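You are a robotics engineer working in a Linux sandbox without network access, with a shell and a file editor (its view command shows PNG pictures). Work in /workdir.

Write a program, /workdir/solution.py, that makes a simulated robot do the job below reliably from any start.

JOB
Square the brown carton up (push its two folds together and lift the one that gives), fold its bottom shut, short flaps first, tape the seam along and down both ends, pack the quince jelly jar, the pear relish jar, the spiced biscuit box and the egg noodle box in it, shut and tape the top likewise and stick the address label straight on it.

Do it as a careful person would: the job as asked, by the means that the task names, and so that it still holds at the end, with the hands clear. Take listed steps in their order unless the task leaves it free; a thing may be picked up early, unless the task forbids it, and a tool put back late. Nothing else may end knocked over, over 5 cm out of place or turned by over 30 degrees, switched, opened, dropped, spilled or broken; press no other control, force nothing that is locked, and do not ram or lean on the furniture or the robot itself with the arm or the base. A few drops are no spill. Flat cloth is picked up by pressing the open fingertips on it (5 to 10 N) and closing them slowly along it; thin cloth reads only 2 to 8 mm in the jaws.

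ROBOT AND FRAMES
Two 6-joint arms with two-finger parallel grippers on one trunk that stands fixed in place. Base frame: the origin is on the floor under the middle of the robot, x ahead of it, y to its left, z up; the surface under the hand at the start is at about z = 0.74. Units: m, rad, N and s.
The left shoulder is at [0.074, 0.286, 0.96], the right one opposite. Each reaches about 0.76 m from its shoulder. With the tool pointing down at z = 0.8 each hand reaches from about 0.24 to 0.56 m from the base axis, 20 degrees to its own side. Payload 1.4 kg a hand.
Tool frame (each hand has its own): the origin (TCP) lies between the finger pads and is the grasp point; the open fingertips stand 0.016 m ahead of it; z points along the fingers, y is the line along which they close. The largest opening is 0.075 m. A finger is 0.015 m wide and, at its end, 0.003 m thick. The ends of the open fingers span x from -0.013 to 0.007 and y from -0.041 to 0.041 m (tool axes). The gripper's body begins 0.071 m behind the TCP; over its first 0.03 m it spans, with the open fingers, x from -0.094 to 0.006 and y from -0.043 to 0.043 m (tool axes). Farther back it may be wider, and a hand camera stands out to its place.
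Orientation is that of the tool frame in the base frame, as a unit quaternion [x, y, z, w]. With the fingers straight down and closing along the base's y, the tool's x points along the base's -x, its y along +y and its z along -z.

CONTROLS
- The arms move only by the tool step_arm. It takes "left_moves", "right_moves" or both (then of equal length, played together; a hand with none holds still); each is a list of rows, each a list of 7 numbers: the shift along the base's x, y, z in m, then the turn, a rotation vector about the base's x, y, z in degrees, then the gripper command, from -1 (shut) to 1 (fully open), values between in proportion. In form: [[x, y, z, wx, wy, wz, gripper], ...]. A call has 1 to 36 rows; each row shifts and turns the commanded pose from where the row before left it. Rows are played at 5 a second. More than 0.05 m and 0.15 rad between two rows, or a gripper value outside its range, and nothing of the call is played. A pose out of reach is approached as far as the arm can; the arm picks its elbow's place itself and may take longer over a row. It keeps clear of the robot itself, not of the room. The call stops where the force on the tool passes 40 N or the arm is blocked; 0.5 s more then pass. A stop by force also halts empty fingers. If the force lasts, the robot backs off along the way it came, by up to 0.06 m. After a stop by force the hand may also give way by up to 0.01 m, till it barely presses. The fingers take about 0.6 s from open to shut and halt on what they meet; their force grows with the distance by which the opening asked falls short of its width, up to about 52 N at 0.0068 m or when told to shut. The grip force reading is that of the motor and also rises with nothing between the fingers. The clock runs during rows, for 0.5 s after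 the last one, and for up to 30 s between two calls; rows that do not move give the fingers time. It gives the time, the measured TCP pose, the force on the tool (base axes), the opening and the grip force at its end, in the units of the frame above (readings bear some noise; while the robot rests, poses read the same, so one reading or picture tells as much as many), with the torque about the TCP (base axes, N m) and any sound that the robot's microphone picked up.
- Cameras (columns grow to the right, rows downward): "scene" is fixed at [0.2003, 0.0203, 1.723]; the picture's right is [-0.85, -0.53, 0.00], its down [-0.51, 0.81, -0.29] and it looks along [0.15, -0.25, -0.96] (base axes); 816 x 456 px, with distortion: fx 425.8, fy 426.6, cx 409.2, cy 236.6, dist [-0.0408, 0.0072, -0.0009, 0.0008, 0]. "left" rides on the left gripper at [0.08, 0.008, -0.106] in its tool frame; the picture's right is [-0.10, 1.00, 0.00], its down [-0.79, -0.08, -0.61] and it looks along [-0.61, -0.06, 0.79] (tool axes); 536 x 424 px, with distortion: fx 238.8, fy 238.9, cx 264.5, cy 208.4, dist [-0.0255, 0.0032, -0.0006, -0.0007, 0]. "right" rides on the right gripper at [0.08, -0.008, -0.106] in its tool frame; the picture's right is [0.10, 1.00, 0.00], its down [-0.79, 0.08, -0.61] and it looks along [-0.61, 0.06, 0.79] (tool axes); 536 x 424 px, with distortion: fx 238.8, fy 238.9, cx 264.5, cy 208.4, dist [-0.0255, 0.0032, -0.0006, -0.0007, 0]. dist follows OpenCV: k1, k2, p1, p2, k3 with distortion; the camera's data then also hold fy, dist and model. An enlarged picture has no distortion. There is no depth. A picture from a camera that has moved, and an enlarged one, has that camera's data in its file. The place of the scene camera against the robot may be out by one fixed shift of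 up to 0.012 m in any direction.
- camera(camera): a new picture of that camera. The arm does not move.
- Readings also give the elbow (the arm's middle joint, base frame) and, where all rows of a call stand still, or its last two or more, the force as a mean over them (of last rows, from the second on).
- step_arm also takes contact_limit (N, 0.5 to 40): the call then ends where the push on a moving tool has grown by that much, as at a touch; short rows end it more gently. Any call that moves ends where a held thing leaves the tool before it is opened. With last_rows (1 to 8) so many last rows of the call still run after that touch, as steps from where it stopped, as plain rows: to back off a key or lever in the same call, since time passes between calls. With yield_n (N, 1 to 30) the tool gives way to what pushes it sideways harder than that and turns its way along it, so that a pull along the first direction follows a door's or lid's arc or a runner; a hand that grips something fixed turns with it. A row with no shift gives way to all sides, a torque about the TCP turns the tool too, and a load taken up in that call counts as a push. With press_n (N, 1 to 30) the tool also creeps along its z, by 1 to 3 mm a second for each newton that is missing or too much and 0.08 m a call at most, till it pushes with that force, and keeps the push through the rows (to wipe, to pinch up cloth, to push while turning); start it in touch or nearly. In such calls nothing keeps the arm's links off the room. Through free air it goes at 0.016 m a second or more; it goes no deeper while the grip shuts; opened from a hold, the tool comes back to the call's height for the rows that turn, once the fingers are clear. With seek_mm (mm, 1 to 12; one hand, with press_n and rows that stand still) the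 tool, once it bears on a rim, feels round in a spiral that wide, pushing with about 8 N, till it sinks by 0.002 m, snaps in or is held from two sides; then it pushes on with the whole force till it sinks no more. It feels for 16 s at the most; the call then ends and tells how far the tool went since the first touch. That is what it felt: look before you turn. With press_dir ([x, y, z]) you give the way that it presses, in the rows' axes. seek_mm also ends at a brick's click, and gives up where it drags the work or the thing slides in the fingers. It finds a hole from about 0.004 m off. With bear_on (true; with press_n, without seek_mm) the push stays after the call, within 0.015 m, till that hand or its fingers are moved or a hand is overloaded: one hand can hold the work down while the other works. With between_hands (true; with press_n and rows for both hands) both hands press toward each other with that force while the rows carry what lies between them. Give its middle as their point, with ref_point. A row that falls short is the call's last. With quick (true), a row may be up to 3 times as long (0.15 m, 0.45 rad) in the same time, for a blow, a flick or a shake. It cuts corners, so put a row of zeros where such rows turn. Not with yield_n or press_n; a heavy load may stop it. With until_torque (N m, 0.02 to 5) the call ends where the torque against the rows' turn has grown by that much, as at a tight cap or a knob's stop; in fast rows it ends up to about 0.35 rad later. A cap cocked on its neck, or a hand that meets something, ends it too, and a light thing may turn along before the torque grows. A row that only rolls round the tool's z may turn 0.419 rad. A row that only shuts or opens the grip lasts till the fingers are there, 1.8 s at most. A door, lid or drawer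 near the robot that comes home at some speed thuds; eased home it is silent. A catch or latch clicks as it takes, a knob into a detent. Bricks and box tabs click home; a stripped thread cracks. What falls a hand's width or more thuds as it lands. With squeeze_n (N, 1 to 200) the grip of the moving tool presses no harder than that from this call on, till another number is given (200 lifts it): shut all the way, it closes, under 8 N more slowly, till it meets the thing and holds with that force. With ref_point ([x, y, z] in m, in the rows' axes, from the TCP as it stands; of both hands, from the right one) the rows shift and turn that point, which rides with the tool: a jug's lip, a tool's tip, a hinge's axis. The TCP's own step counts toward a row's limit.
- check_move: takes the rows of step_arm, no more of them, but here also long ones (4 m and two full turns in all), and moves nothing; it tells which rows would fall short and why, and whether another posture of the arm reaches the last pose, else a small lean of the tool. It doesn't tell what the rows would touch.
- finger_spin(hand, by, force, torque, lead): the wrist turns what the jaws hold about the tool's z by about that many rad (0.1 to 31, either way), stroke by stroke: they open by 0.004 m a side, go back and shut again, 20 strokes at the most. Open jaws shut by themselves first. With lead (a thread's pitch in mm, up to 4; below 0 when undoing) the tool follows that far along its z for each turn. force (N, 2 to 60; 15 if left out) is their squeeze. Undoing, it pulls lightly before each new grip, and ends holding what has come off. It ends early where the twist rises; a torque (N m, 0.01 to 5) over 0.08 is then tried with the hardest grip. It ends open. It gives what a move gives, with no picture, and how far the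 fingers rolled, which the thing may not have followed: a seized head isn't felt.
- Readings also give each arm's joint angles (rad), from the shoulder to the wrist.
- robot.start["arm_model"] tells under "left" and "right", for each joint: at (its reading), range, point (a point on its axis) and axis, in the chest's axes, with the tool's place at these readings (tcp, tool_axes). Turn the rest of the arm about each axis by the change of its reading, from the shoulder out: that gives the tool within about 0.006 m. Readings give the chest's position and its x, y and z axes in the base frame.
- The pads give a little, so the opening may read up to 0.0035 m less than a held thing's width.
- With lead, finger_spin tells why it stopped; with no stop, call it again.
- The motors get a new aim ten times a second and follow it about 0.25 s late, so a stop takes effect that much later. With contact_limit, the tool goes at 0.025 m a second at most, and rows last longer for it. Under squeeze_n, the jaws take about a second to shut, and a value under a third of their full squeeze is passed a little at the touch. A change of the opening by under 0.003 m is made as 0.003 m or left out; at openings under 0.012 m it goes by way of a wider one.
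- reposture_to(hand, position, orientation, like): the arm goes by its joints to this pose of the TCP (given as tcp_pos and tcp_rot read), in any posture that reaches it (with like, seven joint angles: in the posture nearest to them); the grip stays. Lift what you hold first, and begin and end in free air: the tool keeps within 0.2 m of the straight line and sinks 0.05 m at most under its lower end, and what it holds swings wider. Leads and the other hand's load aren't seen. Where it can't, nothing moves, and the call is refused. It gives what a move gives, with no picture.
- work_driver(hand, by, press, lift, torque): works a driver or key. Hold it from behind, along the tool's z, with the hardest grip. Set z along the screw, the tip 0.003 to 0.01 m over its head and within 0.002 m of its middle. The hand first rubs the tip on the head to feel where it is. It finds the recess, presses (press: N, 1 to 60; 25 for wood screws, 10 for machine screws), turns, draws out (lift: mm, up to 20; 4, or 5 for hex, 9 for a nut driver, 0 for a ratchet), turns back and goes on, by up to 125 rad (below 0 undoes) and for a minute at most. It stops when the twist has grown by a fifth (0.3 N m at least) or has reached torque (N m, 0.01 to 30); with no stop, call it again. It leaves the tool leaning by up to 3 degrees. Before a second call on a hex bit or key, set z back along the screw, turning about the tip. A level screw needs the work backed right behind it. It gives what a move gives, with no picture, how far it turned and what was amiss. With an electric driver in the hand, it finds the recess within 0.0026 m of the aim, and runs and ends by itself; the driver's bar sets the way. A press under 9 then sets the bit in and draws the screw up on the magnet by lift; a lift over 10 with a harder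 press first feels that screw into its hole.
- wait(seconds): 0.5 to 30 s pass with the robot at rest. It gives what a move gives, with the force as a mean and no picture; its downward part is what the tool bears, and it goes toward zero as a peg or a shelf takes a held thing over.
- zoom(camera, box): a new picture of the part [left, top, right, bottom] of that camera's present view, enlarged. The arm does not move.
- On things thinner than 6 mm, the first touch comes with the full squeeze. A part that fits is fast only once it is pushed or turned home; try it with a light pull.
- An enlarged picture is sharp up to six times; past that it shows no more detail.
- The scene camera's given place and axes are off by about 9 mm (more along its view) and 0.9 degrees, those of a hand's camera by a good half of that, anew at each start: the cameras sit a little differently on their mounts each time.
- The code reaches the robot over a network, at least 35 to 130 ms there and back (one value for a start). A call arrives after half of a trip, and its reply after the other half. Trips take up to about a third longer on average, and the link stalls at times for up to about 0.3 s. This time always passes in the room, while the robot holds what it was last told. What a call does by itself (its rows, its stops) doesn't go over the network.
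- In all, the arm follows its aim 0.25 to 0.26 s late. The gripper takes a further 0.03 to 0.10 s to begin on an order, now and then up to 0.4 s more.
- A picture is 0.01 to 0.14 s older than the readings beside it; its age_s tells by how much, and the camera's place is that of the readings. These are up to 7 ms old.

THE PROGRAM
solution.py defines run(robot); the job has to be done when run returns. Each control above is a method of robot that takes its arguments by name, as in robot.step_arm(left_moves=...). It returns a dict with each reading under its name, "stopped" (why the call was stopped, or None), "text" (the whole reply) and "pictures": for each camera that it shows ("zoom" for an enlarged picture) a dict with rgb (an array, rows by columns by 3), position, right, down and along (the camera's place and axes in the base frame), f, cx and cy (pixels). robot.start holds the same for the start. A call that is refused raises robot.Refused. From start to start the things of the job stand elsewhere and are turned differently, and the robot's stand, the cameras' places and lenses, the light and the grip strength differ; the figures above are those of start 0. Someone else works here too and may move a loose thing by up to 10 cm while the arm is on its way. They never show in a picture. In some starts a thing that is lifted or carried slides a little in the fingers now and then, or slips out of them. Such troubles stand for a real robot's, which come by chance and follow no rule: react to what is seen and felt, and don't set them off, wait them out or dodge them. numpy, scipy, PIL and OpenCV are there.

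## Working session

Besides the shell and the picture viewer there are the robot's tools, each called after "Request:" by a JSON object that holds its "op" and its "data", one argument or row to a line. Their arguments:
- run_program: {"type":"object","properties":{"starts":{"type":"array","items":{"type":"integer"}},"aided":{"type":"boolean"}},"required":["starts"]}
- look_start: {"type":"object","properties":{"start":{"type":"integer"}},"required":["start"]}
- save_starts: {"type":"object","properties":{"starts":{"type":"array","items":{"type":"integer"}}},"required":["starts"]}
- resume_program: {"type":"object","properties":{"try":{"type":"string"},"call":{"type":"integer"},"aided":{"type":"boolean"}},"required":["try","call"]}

Start 0 reads:
time_s: 0.0
left_tcp_pos: [0.2695, 0.0516, 0.966]
left_tcp_rot: [0.001, 1.0, 0.0, 0.005]
left_force: [-0.7, -1.0, 0.3]
left_moment: [0.02, 0.0, 0.02]
left_gripper_width: 0.075
left_grasp_force: 0.1
left_joint angles: [0.778, 0.311, 0.0, 1.518, 1.304, 1.578, 0.777]
left_elbow: [0.132, 0.2291, 1.2109]
right_tcp_pos: [0.3106, -0.2433, 0.9974]
right_tcp_rot: [0.001, 1.0, 0.003, 0.003]
right_force: [-0.2, 1.1, 0.1]
right_moment: [0.03, -0.01, 0.01]
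right_gripper_width: 0.075
right_grasp_force: 0.0
right_joint angles: [0.187, 0.101, 0.0, 1.649, 1.384, 1.564, 0.188]
right_elbow: [0.1059, -0.2908, 1.2229]
chest position: [-0.0, 0.0001, 0.9601]
chest axes: [[1.0, 0.0, 0.0], [0.0, 1.0, 0.0], [0.0, 0.0, 1.0]]
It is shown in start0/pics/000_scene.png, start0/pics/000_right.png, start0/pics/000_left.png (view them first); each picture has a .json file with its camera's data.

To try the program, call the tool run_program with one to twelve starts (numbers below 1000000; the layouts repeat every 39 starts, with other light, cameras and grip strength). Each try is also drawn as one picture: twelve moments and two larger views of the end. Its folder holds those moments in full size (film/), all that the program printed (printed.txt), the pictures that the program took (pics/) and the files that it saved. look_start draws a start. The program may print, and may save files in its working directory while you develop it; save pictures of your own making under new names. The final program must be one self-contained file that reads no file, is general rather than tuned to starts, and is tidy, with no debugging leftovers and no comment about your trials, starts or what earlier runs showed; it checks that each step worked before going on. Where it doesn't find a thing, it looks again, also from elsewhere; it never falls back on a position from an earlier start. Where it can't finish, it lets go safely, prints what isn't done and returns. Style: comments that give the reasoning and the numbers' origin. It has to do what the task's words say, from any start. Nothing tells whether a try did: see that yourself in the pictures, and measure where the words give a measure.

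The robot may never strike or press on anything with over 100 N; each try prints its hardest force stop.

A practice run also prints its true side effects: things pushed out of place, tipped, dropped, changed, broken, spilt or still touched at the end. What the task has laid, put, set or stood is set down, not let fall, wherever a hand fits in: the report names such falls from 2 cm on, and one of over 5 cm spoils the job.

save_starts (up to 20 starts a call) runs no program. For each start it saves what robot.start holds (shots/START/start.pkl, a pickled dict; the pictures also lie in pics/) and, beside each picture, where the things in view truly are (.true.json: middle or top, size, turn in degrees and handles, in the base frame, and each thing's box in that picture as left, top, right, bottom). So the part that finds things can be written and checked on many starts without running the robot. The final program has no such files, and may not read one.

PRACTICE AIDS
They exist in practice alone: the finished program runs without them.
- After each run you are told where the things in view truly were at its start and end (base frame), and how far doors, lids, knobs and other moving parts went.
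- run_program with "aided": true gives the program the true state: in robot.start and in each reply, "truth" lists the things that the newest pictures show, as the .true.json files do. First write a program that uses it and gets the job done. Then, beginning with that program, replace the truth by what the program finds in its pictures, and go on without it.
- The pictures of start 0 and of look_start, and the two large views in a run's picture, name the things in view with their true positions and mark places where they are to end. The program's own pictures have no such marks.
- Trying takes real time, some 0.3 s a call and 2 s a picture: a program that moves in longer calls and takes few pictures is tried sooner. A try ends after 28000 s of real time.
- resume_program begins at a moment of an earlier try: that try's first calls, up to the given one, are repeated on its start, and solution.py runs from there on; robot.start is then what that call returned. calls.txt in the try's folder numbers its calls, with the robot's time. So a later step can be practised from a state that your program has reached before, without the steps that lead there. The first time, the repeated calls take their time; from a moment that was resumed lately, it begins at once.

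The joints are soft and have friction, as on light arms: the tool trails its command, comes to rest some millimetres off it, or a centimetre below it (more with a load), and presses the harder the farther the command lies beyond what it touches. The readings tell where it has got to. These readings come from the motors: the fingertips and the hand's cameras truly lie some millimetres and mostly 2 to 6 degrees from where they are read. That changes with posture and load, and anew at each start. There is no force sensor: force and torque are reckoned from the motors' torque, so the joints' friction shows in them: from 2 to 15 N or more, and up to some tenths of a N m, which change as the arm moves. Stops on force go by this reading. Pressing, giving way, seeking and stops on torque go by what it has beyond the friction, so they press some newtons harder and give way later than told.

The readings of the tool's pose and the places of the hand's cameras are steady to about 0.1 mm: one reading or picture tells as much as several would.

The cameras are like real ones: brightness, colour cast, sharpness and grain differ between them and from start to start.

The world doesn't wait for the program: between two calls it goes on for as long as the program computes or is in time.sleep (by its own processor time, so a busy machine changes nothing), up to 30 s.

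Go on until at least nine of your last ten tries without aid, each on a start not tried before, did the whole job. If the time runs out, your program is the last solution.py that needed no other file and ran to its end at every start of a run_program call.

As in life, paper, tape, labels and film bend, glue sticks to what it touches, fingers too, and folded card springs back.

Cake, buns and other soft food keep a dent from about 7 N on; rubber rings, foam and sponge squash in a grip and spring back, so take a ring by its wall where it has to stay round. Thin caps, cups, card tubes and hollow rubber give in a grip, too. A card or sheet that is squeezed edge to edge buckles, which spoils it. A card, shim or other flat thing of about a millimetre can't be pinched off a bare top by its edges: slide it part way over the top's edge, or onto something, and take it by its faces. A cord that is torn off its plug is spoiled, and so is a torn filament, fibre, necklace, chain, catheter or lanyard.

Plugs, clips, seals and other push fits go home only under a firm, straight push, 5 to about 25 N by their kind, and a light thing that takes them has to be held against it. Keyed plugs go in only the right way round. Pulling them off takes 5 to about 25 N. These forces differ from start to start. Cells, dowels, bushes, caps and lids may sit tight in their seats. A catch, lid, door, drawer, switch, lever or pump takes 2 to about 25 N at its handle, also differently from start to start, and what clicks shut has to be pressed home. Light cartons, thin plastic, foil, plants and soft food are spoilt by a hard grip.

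```bash
cd /workdir; ls -laR . | head -100; nproc; free -g; python3 --version
```

```text
.:
total 16
drwxr-xr-x  4 agent agent 4096 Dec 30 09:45 .
drwxr-xr-x 22 root  root  4096 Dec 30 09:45 ..
drwxr-xr-x  2 agent agent 4096 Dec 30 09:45 pics
drwxr-xr-x  3 agent agent 4096 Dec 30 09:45 start0

./pics:
total 8
drwxr-xr-x 2 agent agent 4096 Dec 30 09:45 .
drwxr-xr-x 4 agent agent 4096 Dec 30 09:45 ..

./start0:
total 12
drwxr-xr-x 3 agent agent 4096 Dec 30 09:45 .
drwxr-xr-x 4 agent agent 4096 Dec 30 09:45 ..
drwxr-xr-x 2 agent agent 4096 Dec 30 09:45 pics

./start0/pics:
total 1252
drwxr-xr-x 2 agent agent   4096 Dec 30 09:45 .
drwxr-xr-x 3 agent agent   4096 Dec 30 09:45 ..
-rw-r--r-- 1 agent agent    279 Jan  1  1970 000_left.json
-rw-r--r-- 1 agent agent 317497 Jan  1  1970 000_left.png
-rw-r--r-- 1 agent agent    274 Jan  1  1970 000_right.json
-rw-r--r-- 1 agent agent 368408 Jan  1  1970 000_right.png
-rw-r--r-- 1 agent agent    277 Jan  1  1970 000_scene.json
-rw-r--r-- 1 agent agent 570196 Jan  1  1970 000_scene.png
2
               total        used        free      shared  buff/cache   available
Mem:               3           0           3           0           0           3
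Swap:              0           0           0
Python 3.13.15
```

View /workdir/start0/pics/000_scene.png

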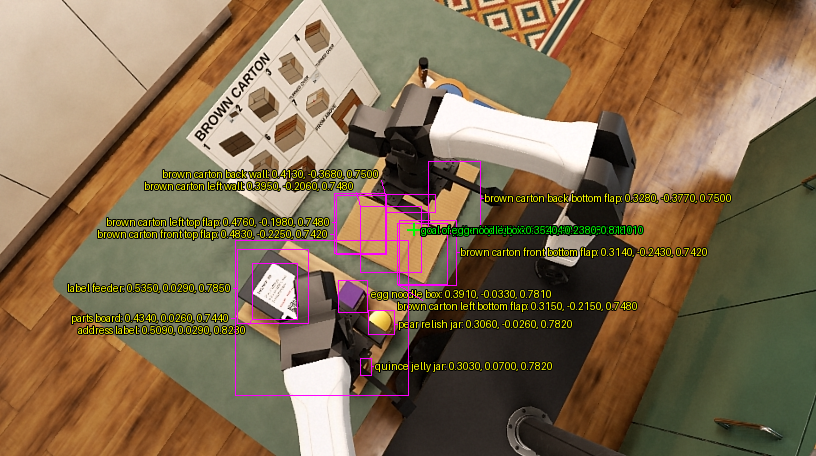

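View /workdir/start0/pics/000_right.png

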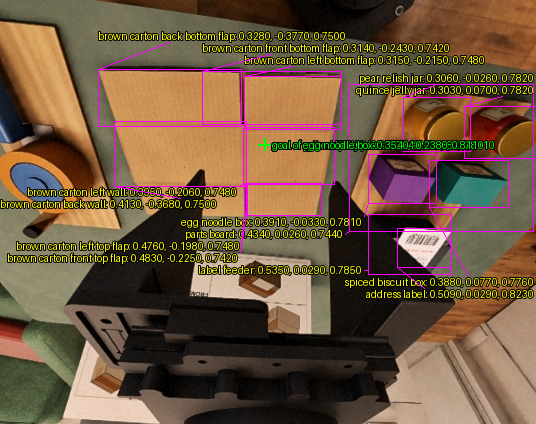

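View /workdir/start0/pics/000_left.png

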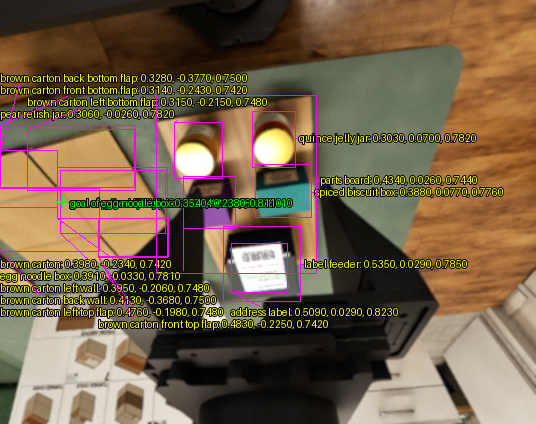

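Request:
{"op": "save_starts", "data": {
  "starts": [0,1,2,3,4,5,6,7,8,9,10,11,12,13,14,15,16,17,18,19]
}}

```text
shots/0: start.pkl, pics/000_scene.true.json, pics/000_right.true.json, pics/000_left.true.json
shots/1: start.pkl, pics/000_scene.true.json, pics/000_right.true.json, pics/000_left.true.json
shots/2: start.pkl, pics/000_scene.true.json, pics/000_right.true.json, pics/000_left.true.json
shots/3: start.pkl, pics/000_scene.true.json, pics/000_right.true.json, pics/000_left.true.json
shots/4: start.pkl, pics/000_scene.true.json, pics/000_right.true.json, pics/000_left.true.json
shots/5: start.pkl, pics/000_scene.true.json, pics/000_right.true.json, pics/000_left.true.json
shots/6: start.pkl, pics/000_scene.true.json, pics/000_right.true.json, pics/000_left.true.json
shots/7: start.pkl, pics/000_scene.true.json, pics/000_right.true.json, pics/000_left.true.json
shots/8: start.pkl, pics/000_scene.true.json, pics/000_right.true.json, pics/000_left.true.json
shots/9: start.pkl, pics/000_scene.true.json, pics/000_right.true.json, pics/000_left.true.json
shots/10: start.pkl, pics/000_scene.true.json, pics/000_right.true.json, pics/000_left.true.json
shots/11: start.pkl, pics/000_scene.true.json, pics/000_right.true.json, pics/000_left.true.json
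shots/12: start.pkl, pics/000_scene.true.json, pics/000_right.true.json, pics/000_left.true.json
shots/13: start.pkl, pics/000_scene.true.json, pics/000_right.true.json, pics/000_left.true.json
shots/14: start.pkl, pics/000_scene.true.json, pics/000_right.true.json, pics/000_left.true.json
shots/15: start.pkl, pics/000_scene.true.json, pics/000_right.true.json, pics/000_left.true.json
shots/16: start.pkl, pics/000_scene.true.json, pics/000_right.true.json, pics/000_left.true.json
shots/17: start.pkl, pics/000_scene.true.json, pics/000_right.true.json, pics/000_left.true.json
shots/18: start.pkl, pics/000_scene.true.json, pics/000_right.true.json, pics/000_left.true.json
shots/19: start.pkl, pics/000_scene.true.json, pics/000_right.true.json, pics/000_left.true.json
```

```bash
cd /workdir; cat start0/pics/*.json; pip list 2>/dev/null
```

```text
{"position": [0.1886, 0.0599, 1.0705], "right": [0.0997, 0.995, -0.0001], "down": [0.7811, -0.0782, 0.6194], "along": [0.6162, -0.0619, -0.7851], "f": 238.8, "cx": 264.5, "cy": 208.4, "fy": 238.9, "dist": [-0.0255, 0.0032, -0.0006, -0.0007, 0], "model": "radial", "age_s": 0.034}{"position": [0.23, -0.2523, 1.1026], "right": [-0.096, 0.9953, 0.0069], "down": [0.7848, 0.0714, 0.6157], "along": [0.6123, 0.0645, -0.788], "f": 238.8, "cx": 264.5, "cy": 208.4, "fy": 238.9, "dist": [-0.0255, 0.0032, -0.0006, -0.0007, 0], "model": "radial", "age_s": 0.02}{"position": [0.2003, 0.0203, 1.723], "right": [-0.8463, -0.5327, 0.0], "down": [-0.5097, 0.8098, -0.2906], "along": [0.1548, -0.2459, -0.9568], "f": 425.8, "cx": 409.2, "cy": 236.6, "fy": 426.6, "dist": [-0.0408, 0.0072, -0.0009, 0.0008, 0], "model": "radial", "age_s": 0.076}
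```

Request:
{"op": "save_starts", "data": {
  "starts": [20,21,22,23,24,25,26,27,28,29,30,31,32,33,34,35,36,37,38]
}}

```text
shots/20: start.pkl, pics/000_scene.true.json, pics/000_right.true.json, pics/000_left.true.json
shots/21: start.pkl, pics/000_scene.true.json, pics/000_right.true.json, pics/000_left.true.json
shots/22: start.pkl, pics/000_scene.true.json, pics/000_right.true.json, pics/000_left.true.json
shots/23: start.pkl, pics/000_scene.true.json, pics/000_right.true.json, pics/000_left.true.json
shots/24: start.pkl, pics/000_scene.true.json, pics/000_right.true.json, pics/000_left.true.json
shots/25: start.pkl, pics/000_scene.true.json, pics/000_right.true.json, pics/000_left.true.json
shots/26: start.pkl, pics/000_scene.true.json, pics/000_right.true.json, pics/000_left.true.json
shots/27: start.pkl, pics/000_scene.true.json, pics/000_right.true.json, pics/000_left.true.json
shots/28: start.pkl, pics/000_scene.true.json, pics/000_right.true.json, pics/000_left.true.json
shots/29: start.pkl, pics/000_scene.true.json, pics/000_right.true.json, pics/000_left.true.json
shots/30: start.pkl, pics/000_scene.true.json, pics/000_right.true.json, pics/000_left.true.json
shots/31: start.pkl, pics/000_scene.true.json, pics/000_right.true.json, pics/000_left.true.json
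shots/32: start.pkl, pics/000_scene.true.json, pics/000_right.true.json, pics/000_left.true.json
shots/33: start.pkl, pics/000_scene.true.json, pics/000_right.true.json, pics/000_left.true.json
shots/34: start.pkl, pics/000_scene.true.json, pics/000_right.true.json, pics/000_left.true.json
shots/35: start.pkl, pics/000_scene.true.json, pics/000_right.true.json, pics/000_left.true.json
shots/36: start.pkl, pics/000_scene.true.json, pics/000_right.true.json, pics/000_left.true.json
shots/37: start.pkl, pics/000_scene.true.json, pics/000_right.true.json, pics/000_left.true.json
shots/38: start.pkl, pics/000_scene.true.json, pics/000_right.true.json, pics/000_left.true.json
```

```bash
cd /workdir; ls -R shots/0; cat shots/0/pics/000_scene.true.json; echo; echo; cat shots/0/pics/000_right.true.json; python3 -c "
import pickle
d=pickle.load(open('shots/0/start.pkl','rb'))
for k,v in d.items():
    if k=='pictures':
        for c,p in v.items(): print(c,{a:(b if a!='rgb' else b.shape) for a,b in p.items()})
    else: print(k,':',v)
"; python3 -c "
import numpy,scipy,cv2,PIL
print(numpy.__version__,scipy.__version__,cv2.__version__,PIL.__version__)
try:
    import matplotlib; print('mpl')
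except Exception as e: print(e)
"
```

```text
shots/0:
pics
start.pkl

shots/0/pics:
000_left.json
000_left.png
000_left.true.json
000_right.json
000_right.png
000_right.true.json
000_scene.json
000_scene.png
000_scene.true.json
{"time_s": 0.0, "things": [{"name": "brown carton", "centre": [0.398, -0.234, 0.742], "size": [0.19, 0.101, 0.004], "yaw": -84.0, "tilt": 0, "foot_top_z": [0.74, 0.743]}, {"name": "quince jelly jar", "centre": [0.303, 0.07, 0.782], "size": [0.051, 0.051, 0.068], "yaw": -88.0, "tilt": 0, "foot_top_z": [0.748, 0.816], "box": [360, 358, 371, 375]}, {"name": "brown carton inside", "top": [0.354, -0.238, 0.811], "size": [0.178, 0.123], "yaw": -84.0}, {"name": "pear relish jar", "centre": [0.306, -0.026, 0.782], "size": [0.051, 0.051, 0.068], "yaw": -88.0, "tilt": 0, "foot_top_z": [0.748, 0.816], "box": [368, 310, 394, 334]}, {"name": "spiced biscuit box", "centre": [0.388, 0.077, 0.776], "size": [0.075, 0.048, 0.056], "yaw": -88.0, "tilt": 0, "foot_top_z": [0.748, 0.804]}, {"name": "egg noodle box", "centre": [0.391, -0.033, 0.781], "size": [0.06, 0.044, 0.066], "yaw": -88.0, "tilt": 0, "foot_top_z": [0.748, 0.814], "box": [338, 280, 367, 312]}, {"name": "address label", "centre": [0.509, 0.029, 0.823], "size": [0.076, 0.114, 0.0], "yaw": -88.0, "tilt": 0, "foot_top_z": [0.822, 0.824], "box": [252, 263, 297, 319]}, {"name": "brown carton left bottom flap", "centre": [0.315, -0.215, 0.748], "handles": [[0.291, -0.239, 0.749]], "moves": "turns", "axis": [0.11, -0.99, 0.03], "pivot": [0.349, -0.211, 0.748], "now": 0.0, "shut_open": [90.0, 0.0], "box": [397, 223, 447, 284]}, {"name": "brown carton front bottom flap", "centre": [0.314, -0.243, 0.742], "handles": [[0.285, -0.215, 0.742]], "moves": "turns", "axis": [-0.11, 0.99, 0.0], "pivot": [0.348, -0.239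, 0.742], "now": 0.0, "shut_open": [90.0, 0.0], "box": [399, 220, 456, 285]}, {"name": "brown carton left wall", "centre": [0.395, -0.206, 0.748], "moves": "turns", "axis": [-0.99, -0.11, 0.0], "pivot": [0.403, -0.273, 0.749], "now": 2.0, "shut_open": [90.0, 0.0], "box": [360, 206, 421, 272]}, {"name": "parts board", "centre": [0.434, 0.026, 0.744], "size": [0.21, 0.33, 0.008], "yaw": -88.0, "tilt": 0, "foot_top_z": [0.74, 0.748], "box": [235, 240, 408, 395]}, {"name": "brown carton back bottom flap", "centre": [0.328, -0.377, 0.75], "handles": [[0.305, -0.41, 0.75]], "moves": "turns", "axis": [0.11, -0.99, 0.0], "pivot": [0.362, -0.373, 0.75], "now": 0.0, "shut_open": [90.0, 0.0], "box": [428, 161, 480, 233]}, {"name": "brown carton back wall", "centre": [0.413, -0.368, 0.75], "moves": "turns", "axis": [-0.99, -0.11, 0.0], "pivot": [0.423, -0.462, 0.748], "now": 178.0, "shut_open": [90.0, 0.0], "box": [385, 194, 435, 212]}, {"name": "brown carton left top flap", "centre": [0.476, -0.198, 0.748], "handles": [[0.502, -0.195, 0.748]], "moves": "turns", "axis": [-0.11, 0.99, -0.03], "pivot": [0.442, -0.201, 0.748], "now": 0.0, "shut_open": [90.0, 0.0], "box": [336, 195, 386, 254]}, {"name": "brown carton front top flap", "centre": [0.483, -0.225, 0.742], "handles": [[0.509, -0.222, 0.742]], "moves": "turns", "axis": [0.11, -0.99, 0.0], "pivot": [0.449, -0.228, 0.742], "now": 0.0, "shut_open": [90.0, 0.0], "box": [334, 193, 385, 253]}, {"name": "label feeder", "centre": [0.535, 0.029, 0.785], "size": [0.12, 0.118, 0.075], "yaw": -88.0, "tilt": 0, "foot_top_z": [0.748, 0.823], "box": [237, 249, 308, 323]}]}

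{"time_s": 0.0, "things": [{"name": "brown carton", "centre": [0.398, -0.234, 0.742], "size": [0.19, 0.101, 0.004], "yaw": -84.0, "tilt": 0, "foot_top_z": [0.74, 0.743]}, {"name": "quince jelly jar", "centre": [0.303, 0.07, 0.782], "size": [0.051, 0.051, 0.068], "yaw": -88.0, "tilt": 0, "foot_top_z": [0.748, 0.816], "box": [464, 106, 541, 158]}, {"name": "brown carton inside", "top": [0.354, -0.238, 0.811], "size": [0.178, 0.123], "yaw": -84.0}, {"name": "pear relish jar", "centre": [0.306, -0.026, 0.782], "size": [0.051, 0.051, 0.068], "yaw": -88.0, "tilt": 0, "foot_top_z": [0.748, 0.816], "box": [403, 97, 470, 151]}, {"name": "spiced biscuit box", "centre": [0.388, 0.077, 0.776], "size": [0.075, 0.048, 0.056], "yaw": -88.0, "tilt": 0, "foot_top_z": [0.748, 0.804], "box": [429, 160, 508, 207]}, {"name": "egg noodle box", "centre": [0.391, -0.033, 0.781], "size": [0.06, 0.044, 0.066], "yaw": -88.0, "tilt": 0, "foot_top_z": [0.748, 0.814], "box": [368, 154, 436, 203]}, {"name": "address label", "centre": [0.509, 0.029, 0.823], "size": [0.076, 0.114, 0.0], "yaw": -88.0, "tilt": 0, "foot_top_z": [0.822, 0.824], "box": [397, 228, 451, 267]}, {"name": "brown carton left bottom flap", "centre": [0.315, -0.215, 0.748], "handles": [[0.291, -0.239, 0.749]], "moves": "turns", "axis": [0.11, -0.99, 0.03], "pivot": [0.349, -0.211, 0.748], "now": 0.0, "shut_open": [90.0, 0.0], "box": [244, 76, 341, 129]}, {"name": "brown carton front bottom flap", "centre": [0.314, -0.243, 0.742], "handles": [[0.285, -0.215, 0.742]], "moves": "turns", "axis": [-0.11, 0.99, 0.0], "pivot": [0.348, -0.239, 0.742], "now": 0.0, "shut_open": [90.0, 0.0], "box": [202, 71, 341, 124]}, {"name": "brown carton left wall", "centre": [0.395, -0.206, 0.748], "moves": "turns", "axis": [-0.99, -0.11, 0.0], "pivot":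 [0.403, -0.273, 0.749], "now": 2.0, "shut_open": [90.0, 0.0], "box": [243, 127, 334, 184]}, {"name": "parts board", "centre": [0.434, 0.026, 0.744], "size": [0.21, 0.33, 0.008], "yaw": -88.0, "tilt": 0, "foot_top_z": [0.74, 0.748], "box": [349, 84, 533, 231]}, {"name": "brown carton back bottom flap", "centre": [0.328, -0.377, 0.75], "handles": [[0.305, -0.41, 0.75]], "moves": "turns", "axis": [0.11, -0.99, 0.0], "pivot": [0.362, -0.373, 0.75], "now": 0.0, "shut_open": [90.0, 0.0], "box": [98, 69, 241, 126]}, {"name": "brown carton back wall", "centre": [0.413, -0.368, 0.75], "moves": "turns", "axis": [-0.99, -0.11, 0.0], "pivot": [0.423, -0.462, 0.748], "now": 178.0, "shut_open": [90.0, 0.0], "box": [114, 121, 246, 186]}, {"name": "brown carton left top flap", "centre": [0.476, -0.198, 0.748], "handles": [[0.502, -0.195, 0.748]], "moves": "turns", "axis": [-0.11, 0.99, -0.03], "pivot": [0.442, -0.201, 0.748], "now": 0.0, "shut_open": [90.0, 0.0], "box": [246, 183, 321, 215]}, {"name": "brown carton front top flap", "centre": [0.483, -0.225, 0.742], "handles": [[0.509, -0.222, 0.742]], "moves": "turns", "axis": [0.11, -0.99, 0.0], "pivot": [0.449, -0.228, 0.742], "now": 0.0, "shut_open": [90.0, 0.0], "box": [244, 183, 247, 214]}, {"name": "label feeder", "centre": [0.535, 0.029, 0.785], "size": [0.12, 0.118, 0.075], "yaw": -88.0, "tilt": 0, "foot_top_z": [0.748, 0.823], "box": [368, 214, 451, 274]}]}stopped : None
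text : time_s: 0.0
left_tcp_pos: [0.2695, 0.0516, 0.966]
left_tcp_rot: [0.001, 1.0, 0.0, 0.005]
left_force: [-0.7, -1.0, 0.3]
left_moment: [0.02, 0.0, 0.02]
left_gripper_width: 0.075
left_grasp_force: 0.1
left_joint angles: [0.778, 0.311, 0.0, 1.518, 1.304, 1.578, 0.777]
left_elbow: [0.132, 0.2291, 1.2109]
right_tcp_pos: [0.3106, -0.2433, 0.9974]
right_tcp_rot: [0.001, 1.0, 0.003, 0.003]
right_force: [-0.2, 1.1, 0.1]
right_moment: [0.03, -0.01, 0.01]
right_gripper_width: 0.075
right_grasp_force: 0.0
right_joint angles: [0.187, 0.101, 0.0, 1.649, 1.384, 1.564, 0.188]
right_elbow: [0.1059, -0.2908, 1.2229]
chest position: [-0.0, 0.0001, 0.9601]
chest axes: [[1.0, 0.0, 0.0], [0.0, 1.0, 0.0], [0.0, 0.0, 1.0]]
time_s : 0.0
left_tcp_pos : [0.2695, 0.0516, 0.966]
left_tcp_rot : [0.001, 1.0, 0.0, 0.005]
left_force : [-0.7, -1.0, 0.3]
left_moment : [0.02, 0.0, 0.02]
left_gripper_width : 0.075
left_grasp_force : 0.1
left_joint angles : [0.778, 0.311, 0.0, 1.518, 1.304, 1.578, 0.777]
left_elbow : [0.132, 0.2291, 1.2109]
right_tcp_pos : [0.3106, -0.2433, 0.9974]
right_tcp_rot : [0.001, 1.0, 0.003, 0.003]
right_force : [-0.2, 1.1, 0.1]
right_moment : [0.03, -0.01, 0.01]
right_gripper_width : 0.075
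right_grasp_force : 0.0
right_joint angles : [0.187, 0.101, 0.0, 1.649, 1.384, 1.564, 0.188]
right_elbow : [0.1059, -0.2908, 1.2229]
chest position : [-0.0, 0.0001, 0.9601]
chest axes : [[1.0, 0.0, 0.0], [0.0, 1.0, 0.0], [0.0, 0.0, 1.0]]
scene {'position': array([0.2003, 0.0203, 1.723 ]), 'right': array([-0.8463, -0.5327,  0.    ]), 'down': array([-0.5097,  0.8098, -0.2906]), 'along': array([ 0.1548, -0.2459, -0.9568]), 'f': 425.8, 'cx': 409.2, 'cy': 236.6, 'fy': 426.6, 'dist': array([-0.0408,  0.0072, -0.0009,  0.0008,  0.    ]), 'model': 'radial', 'age_s': 0.076, 'rgb': (456, 816, 3)}
right {'position': array([ 0.23  , -0.2523,  1.1026]), 'right': array([-0.096 ,  0.9953,  0.0069]), 'down': array([0.7848, 0.0714, 0.6157]), 'along': array([ 0.6123,  0.0645, -0.788 ]), 'f': 238.8, 'cx': 264.5, 'cy': 208.4, 'fy': 238.9, 'dist': array([-0.0255,  0.0032, -0.0006, -0.0007,  0.    ]), 'model': 'radial', 'age_s': 0.02, 'rgb': (424, 536, 3)}
left {'position': array([0.1886, 0.0599, 1.0705]), 'right': array([ 9.97e-02,  9.95e-01, -1.00e-04]), 'down': array([ 0.7811, -0.0782,  0.6194]), 'along': array([ 0.6162, -0.0619, -0.7851]), 'f': 238.8, 'cx': 264.5, 'cy': 208.4, 'fy': 238.9, 'dist': array([-0.0255,  0.0032, -0.0006, -0.0007,  0.    ]), 'model': 'radial', 'age_s': 0.034, 'rgb': (424, 536, 3)}
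arm_model : {'left': {'at': [0.77911, 0.31067, 0.0, 1.51861, 1.30411, 1.5776, 0.77667], 'range': [[-2.58309, 3.01942], [-1.53589, 2.05949], [0.0, 0.0], [0.03491, 3.05433], [-1.53589, 1.53589], [0.03491, 3.10669], [-2.05949, 2.05949]], 'point': [[0.06, 0.3, -0.0409], [0.0742, 0.2859, 0.0], [0.0742, 0.2859, 0.0], [0.1316, 0.2292, 0.2514], [0.3111, 0.052, 0.2467], [0.3396, 0.0238, 0.173], [0.3119, 0.0516, 0.1374]], 'axis': [[0.0, 0.0, -1.0], [0.7027, 0.7115, 0.0], [0.0, 0.0, 0.0], [0.7027, 0.7115, 0.0], [0.7027, 0.7115, 0.0], [0.7115, -0.7026, 0.0081], [-0.0105, 0.0008, 0.9999]], 'slides': [False, False, False, False, False, False, False], 'tcp': [0.2693, 0.0516, 0.006], 'tool_axes': [[-0.9999, 0.0023, -0.0105], [0.0024, 1.0, -0.0008], [0.0105, -0.0008, -0.9999]]}, 'right': {'at': [0.18675, 0.10193, 0.0, 1.64864, 1.38457, 1.56434, 0.18797], 'range': [[-2.58309, 3.01942], [-1.53589, 2.05949], [0.0, 0.0], [0.03491, 3.05433], [-1.53589, 1.53589], [0.03491, 3.10669], [-2.05949, 2.05949]], 'point': [[0.06, -0.3, -0.0409], [0.0796, -0.2963, 0.0], [0.0796, -0.2963, 0.0], [0.106, -0.2913, 0.2626], [0.3535, -0.2445, 0.2779], [0.3927, -0.2371, 0.2041], [0.3541, -0.2442, 0.1686]], 'axis': [[0.0, 0.0, 1.0], [-0.1856, 0.9826, 0.0], [0.0, 0.0, 0.0], [-0.1856, 0.9826, 0.0], [-0.1856, 0.9826, 0.0], [-0.9826, -0.1856, -0.0065], [0.0052, 0.0076, -1.0]], 'slides': [False, False, False, False, False, False, False], 'tcp': [0.3108, -0.2432, 0.0373], 'tool_axes': [[-1.0, 0.0013, -0.0052], [0.0012, 1.0, 0.0076], [0.0052, 0.0076, -1.0]]}}
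2.3.5 1.16.1 4.12.0 12.3.0
No module named 'matplotlib'
```

```bash
cd /workdir; mkdir -p tools view; cat > tools/mont.py <<'E'
import sys,cv2,numpy as np
def mont(files,cols,out,scale=1.0,labels=None):
    ims=[cv2.imread(f) if isinstance(f,str) else f for f in files]
    h=max(i.shape[0] for i in ims); w=max(i.shape[1] for i in ims)
    rows=(len(ims)+cols-1)//cols
    M=np.zeros((rows*h,cols*w,3),np.uint8)
    for k,i in enumerate(ims):
        i=i.copy()
        lab=labels[k] if labels else (files[k][-28:] if isinstance(files[k],str) else str(k))
        cv2.putText(i,lab,(4,14),0,0.45,(0,0,0),3);cv2.putText(i,lab,(4,14),0,0.45,(0,255,255),1)
        r,c=divmod(k,cols); M[r*h:r*h+i.shape[0],c*w:c*w+i.shape[1]]=i
    if scale!=1: M=cv2.resize(M,None,fx=scale,fy=scale,interpolation=cv2.INTER_AREA if scale<1 else cv2.INTER_CUBIC)
    cv2.imwrite(out,M)
if __name__=='__main__':
    mont(sys.argv[4:],int(sys.argv[2]),sys.argv[1],float(sys.argv[3]))
E
python3 tools/mont.py view/a.jpg 3 0.8 shots/{0,1,2,3,4,5,6,7,8,9,10,11}/pics/000_scene.png
python3 - <<'E'
import json
for s in range(39):
    T={}
    for c in ['scene','left','right']:
        for t in json.load(open(f'/workdir/shots/{s}/pics/000_{c}.true.json'))['things']: T[t['name']]=t
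    if s==0: print(list(T))
    print(s,' | '.join(f"{n[:12]} {T[n].get('centre',T[n].get('top'))} {T[n].get('size')} {T[n].get('yaw')}" for n in T if n in('brown carton','brown carton inside','parts board') or 'tape' in n))
E
```

```text
['brown carton', 'quince jelly jar', 'brown carton inside', 'pear relish jar', 'spiced biscuit box', 'egg noodle box', 'address label', 'brown carton left bottom flap', 'brown carton front bottom flap', 'brown carton left wall', 'parts board', 'brown carton back bottom flap', 'brown carton back wall', 'brown carton left top flap', 'brown carton front top flap', 'label feeder']
0 brown carton [0.398, -0.234, 0.742] [0.19, 0.101, 0.004] -84.0 | brown carton [0.354, -0.238, 0.811] [0.178, 0.123] -84.0 | parts board [0.434, 0.026, 0.744] [0.21, 0.33, 0.008] -88.0
1 brown carton [0.456, -0.078, 0.742] [0.19, 0.101, 0.004] -85.0 | brown carton [0.412, -0.083, 0.811] [0.178, 0.123] -85.0 | parts board [0.482, 0.188, 0.744] [0.21, 0.33, 0.008] -95.0
2 brown carton [0.503, -0.266, 0.742] [0.19, 0.101, 0.004] -90.0 | brown carton [0.458, -0.266, 0.811] [0.178, 0.123] -90.0 | parts board [0.534, 0.001, 0.744] [0.21, 0.33, 0.008] -100.0
3 brown carton [0.377, -0.218, 0.811] [0.178, 0.123] -82.0 | parts board [0.436, 0.053, 0.744] [0.21, 0.33, 0.008] -90.0
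4 brown carton [0.445, -0.074, 0.742] [0.19, 0.101, 0.004] -108.0 | brown carton [0.402, -0.06, 0.811] [0.178, 0.123] -108.0 | parts board [0.428, 0.194, 0.744] [0.21, 0.33, 0.008] -91.0
5 brown carton [0.483, -0.117, 0.742] [0.19, 0.101, 0.004] -84.0 | brown carton [0.439, -0.122, 0.811] [0.178, 0.123] -84.0
6 brown carton [0.451, -0.146, 0.811] [0.178, 0.123] -93.0 | parts board [0.528, 0.099, 0.744] [0.21, 0.33, 0.008] 99.0
7 brown carton [0.419, -0.125, 0.742] [0.19, 0.101, 0.004] -85.0 | brown carton [0.375, -0.129, 0.811] [0.178, 0.123] -85.0 | parts board [0.443, 0.137, 0.744] [0.21, 0.33, 0.008] -88.0
8 brown carton [0.522, -0.212, 0.742] [0.19, 0.101, 0.004] -67.0 | brown carton [0.481, -0.229, 0.811] [0.178, 0.123] -67.0 | parts board [0.502, 0.042, 0.744] [0.21, 0.33, 0.008] -89.0
9 brown carton [0.477, -0.168, 0.742] [0.19, 0.101, 0.004] -112.0 | brown carton [0.435, -0.151, 0.811] [0.178, 0.123] -112.0 | parts board [0.486, 0.085, 0.744] [0.21, 0.33, 0.008] -86.0
10 brown carton [0.47, -0.051, 0.742] [0.19, 0.101, 0.004] -87.0 | brown carton [0.426, -0.053, 0.811] [0.178, 0.123] -87.0 | parts board [0.498, 0.172, 0.744] [0.21, 0.33, 0.008] -89.0
11 brown carton [0.353, -0.291, 0.742] [0.19, 0.101, 0.004] -66.0 | brown carton [0.312, -0.309, 0.811] [0.178, 0.123] -66.0
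12 brown carton [0.433, -0.059, 0.811] [0.178, 0.123] -101.0 | parts board [0.441, 0.167, 0.744] [0.21, 0.33, 0.008] -93.0
13 brown carton [0.51, -0.109, 0.742] [0.19, 0.101, 0.004] -105.0 | brown carton [0.467, -0.097, 0.811] [0.178, 0.123] -105.0 | parts board [0.484, 0.133, 0.744] [0.21, 0.33, 0.008] -86.0
14 brown carton [0.505, -0.121, 0.742] [0.19, 0.101, 0.004] -90.0 | brown carton [0.461, -0.121, 0.811] [0.178, 0.123] -90.0 | parts board [0.535, 0.118, 0.744] [0.21, 0.33, 0.008] -94.0
15 brown carton [0.397, -0.269, 0.811] [0.178, 0.123] -87.0 | parts board [0.496, -0.027, 0.744] [0.21, 0.33, 0.008] -92.0 | blue tape gu [0.473, -0.591, 0.777] [0.307, 0.125, 0.058] 11.0
16 brown carton [0.532, -0.255, 0.742] [0.19, 0.101, 0.004] -81.0 | brown carton [0.488, -0.262, 0.811] [0.178, 0.123] -81.0 | parts board [0.526, -0.031, 0.744] [0.21, 0.33, 0.008] -90.0
17 brown carton [0.479, -0.11, 0.811] [0.178, 0.123] -103.0 | parts board [0.528, 0.118, 0.744] [0.21, 0.33, 0.008] -93.0
18 brown carton [0.372, -0.118, 0.742] [0.19, 0.101, 0.004] -95.0 | brown carton [0.327, -0.114, 0.811] [0.178, 0.123] -95.0 | parts board [0.384, 0.118, 0.744] [0.21, 0.33, 0.008] -92.0
19 brown carton [0.453, -0.126, 0.742] [0.19, 0.101, 0.004] -84.0 | brown carton [0.409, -0.131, 0.811] [0.178, 0.123] -84.0 | parts board [0.501, 0.132, 0.744] [0.21, 0.33, 0.008] -90.0
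20 brown carton [0.457, -0.115, 0.742] [0.19, 0.101, 0.004] -87.0 | brown carton [0.413, -0.117, 0.811] [0.178, 0.123] -87.0 | parts board [0.44, 0.136, 0.744] [0.21, 0.33, 0.008] -83.0
21 brown carton [0.4, -0.099, 0.742] [0.19, 0.101, 0.004] -85.0 | brown carton [0.355, -0.102, 0.811] [0.178, 0.123] -85.0 | parts board [0.433, 0.138, 0.744] [0.21, 0.33, 0.008] -86.0
22 brown carton [0.431, -0.211, 0.811] [0.178, 0.123] -109.0 | parts board [0.483, 0.026, 0.744] [0.21, 0.33, 0.008] -91.0
23 brown carton [0.353, -0.28, 0.742] [0.19, 0.101, 0.004] -76.0 | brown carton [0.31, -0.291, 0.811] [0.178, 0.123] -76.0 | parts board [0.394, -0.024, 0.744] [0.21, 0.33, 0.008] -89.0
24 brown carton [0.462, -0.26, 0.742] [0.19, 0.101, 0.004] -85.0 | brown carton [0.418, -0.264, 0.811] [0.178, 0.123] -85.0 | parts board [0.486, -0.029, 0.744] [0.21, 0.33, 0.008] -93.0
25 brown carton [0.445, -0.1, 0.742] [0.19, 0.101, 0.004] -92.0 | brown carton [0.4, -0.099, 0.811] [0.178, 0.123] -92.0
26 brown carton [0.437, -0.209, 0.742] [0.19, 0.101, 0.004] -101.0 | brown carton [0.393, -0.201, 0.811] [0.178, 0.123] -101.0 | parts board [0.44, 0.027, 0.744] [0.21, 0.33, 0.008] -91.0
27 brown carton [0.452, -0.198, 0.811] [0.178, 0.123] -110.0 | parts board [0.494, 0.045, 0.744] [0.21, 0.33, 0.008] -86.0 | blue tape gu [0.48, -0.576, 0.777] [0.307, 0.125, 0.058] 14.0
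28 brown carton [0.434, -0.153, 0.811] [0.178, 0.123] -115.0 | blue tape gu [0.475, -0.551, 0.777] [0.307, 0.125, 0.058] -11.0 | parts board [0.491, 0.079, 0.744] [0.21, 0.33, 0.008] -95.0
29 brown carton [0.449, -0.174, 0.811] [0.178, 0.123] -95.0 | parts board [0.478, 0.08, 0.744] [0.21, 0.33, 0.008] -90.0
30 brown carton [0.424, -0.177, 0.811] [0.178, 0.123] -115.0 | parts board [0.499, 0.041, 0.744] [0.21, 0.33, 0.008] -91.0
31 brown carton [0.457, -0.05, 0.742] [0.19, 0.101, 0.004] -122.0 | brown carton [0.419, -0.026, 0.811] [0.178, 0.123] -122.0 | parts board [0.485, 0.203, 0.744] [0.21, 0.33, 0.008] -96.0
32 brown carton [0.414, -0.119, 0.742] [0.19, 0.101, 0.004] -83.0 | brown carton [0.37, -0.125, 0.811] [0.178, 0.123] -83.0 | parts board [0.431, 0.13, 0.744] [0.21, 0.33, 0.008] -93.0
33 brown carton [0.359, -0.198, 0.811] [0.178, 0.123] -103.0 | parts board [0.445, 0.037, 0.744] [0.21, 0.33, 0.008] -87.0
34 brown carton [0.461, -0.088, 0.742] [0.19, 0.101, 0.004] -97.0 | brown carton [0.417, -0.083, 0.811] [0.178, 0.123] -97.0 | parts board [0.492, 0.195, 0.744] [0.21, 0.33, 0.008] -88.0
35 brown carton [0.443, -0.056, 0.742] [0.19, 0.101, 0.004] -77.0 | brown carton [0.4, -0.067, 0.811] [0.178, 0.123] -77.0 | parts board [0.428, 0.177, 0.744] [0.21, 0.33, 0.008] -89.0
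36 brown carton [0.408, -0.169, 0.742] [0.19, 0.101, 0.004] -89.0 | brown carton [0.363, -0.169, 0.811] [0.178, 0.123] -89.0
37 brown carton [0.397, -0.082, 0.742] [0.19, 0.101, 0.004] -98.0 | brown carton [0.353, -0.076, 0.811] [0.178, 0.123] -98.0 | parts board [0.44, 0.197, 0.744] [0.21, 0.33, 0.008] -91.0
38 brown carton [0.381, -0.238, 0.742] [0.19, 0.101, 0.004] -63.0 | brown carton [0.341, -0.258, 0.811] [0.178, 0.123] -63.0 | parts board [0.437, 0.018, 0.744] [0.21, 0.33, 0.008] -98.0
```

View /workdir/view/a.jpg

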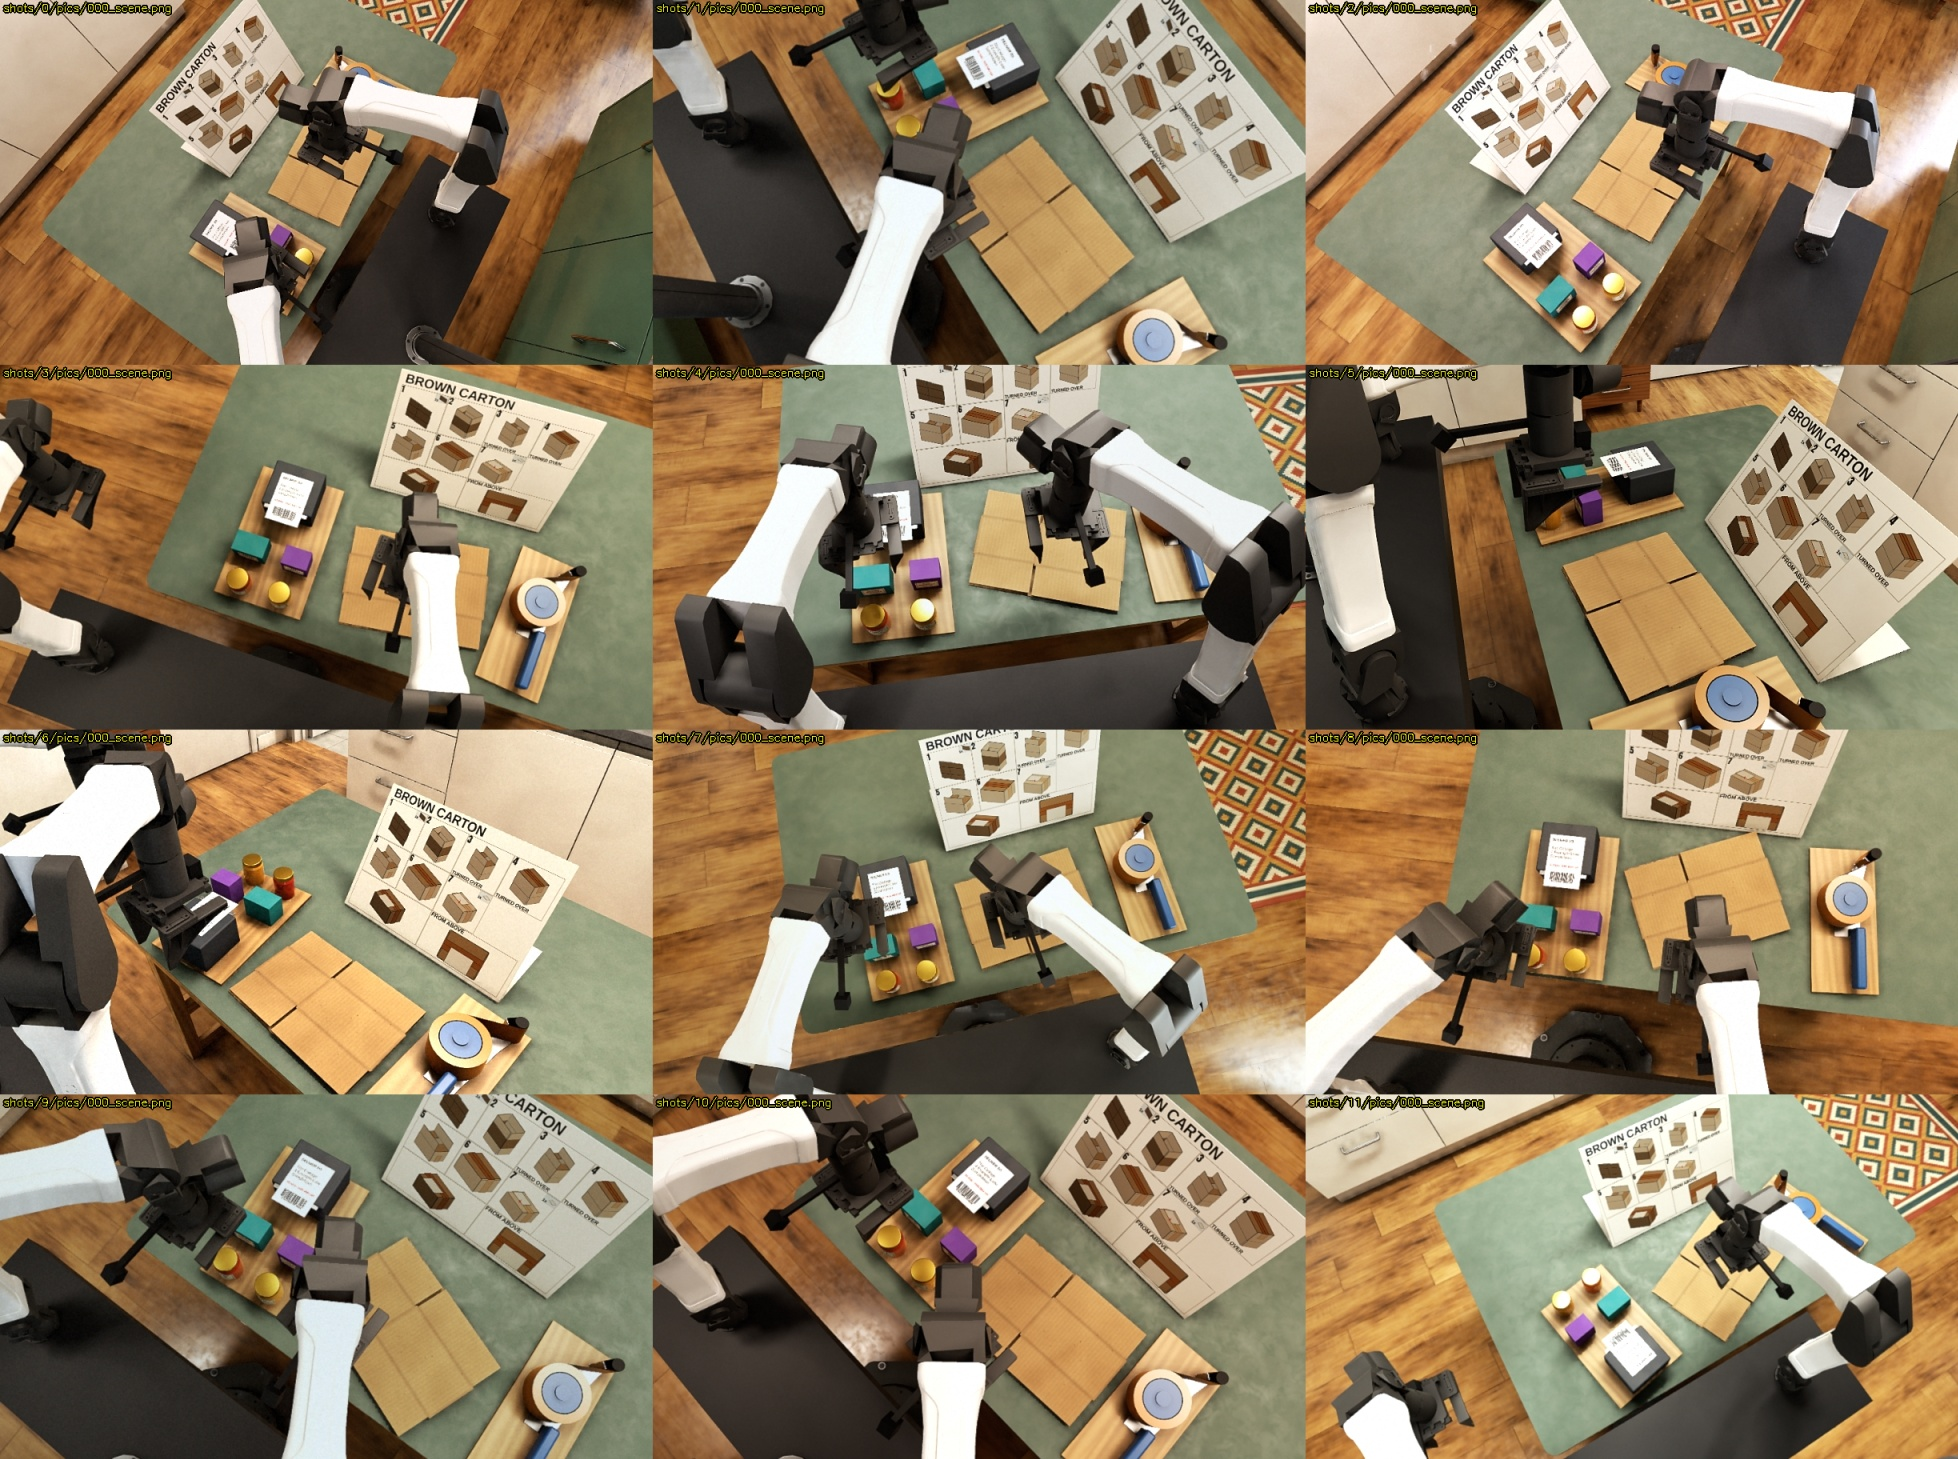

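```bash
cd /workdir; cat > solution.py <<'E'
import json
def run(robot):
    r=robot.step_arm(right_moves=[[-0.01,-0.02,0.005,0,0,0,1]]*10,left_moves=[[0,0.0,0.005,0,0,0,1]]*10)
    print(r['text']); print(list(r.keys()), list(r['pictures'].keys()))
    print(json.dumps(r.get('truth')))
    r=robot.camera(camera='scene')
    print(r['text'])
    print(json.dumps(r.get('truth')))
    for b in ([460,0,770,215],[460,0,620,110],[600,20,770,150],[460,90,620,200],[570,130,740,215],[590,220,740,420],[620,240,740,340],[610,310,720,420],[420,190,620,350],[280,110,440,330]):
        r=robot.zoom(camera='scene',box=b)
    print(r['text'])
    print({k:v for k,v in r['pictures']['zoom'].items() if k!='rgb'})
E
```

```text
(no output)
```

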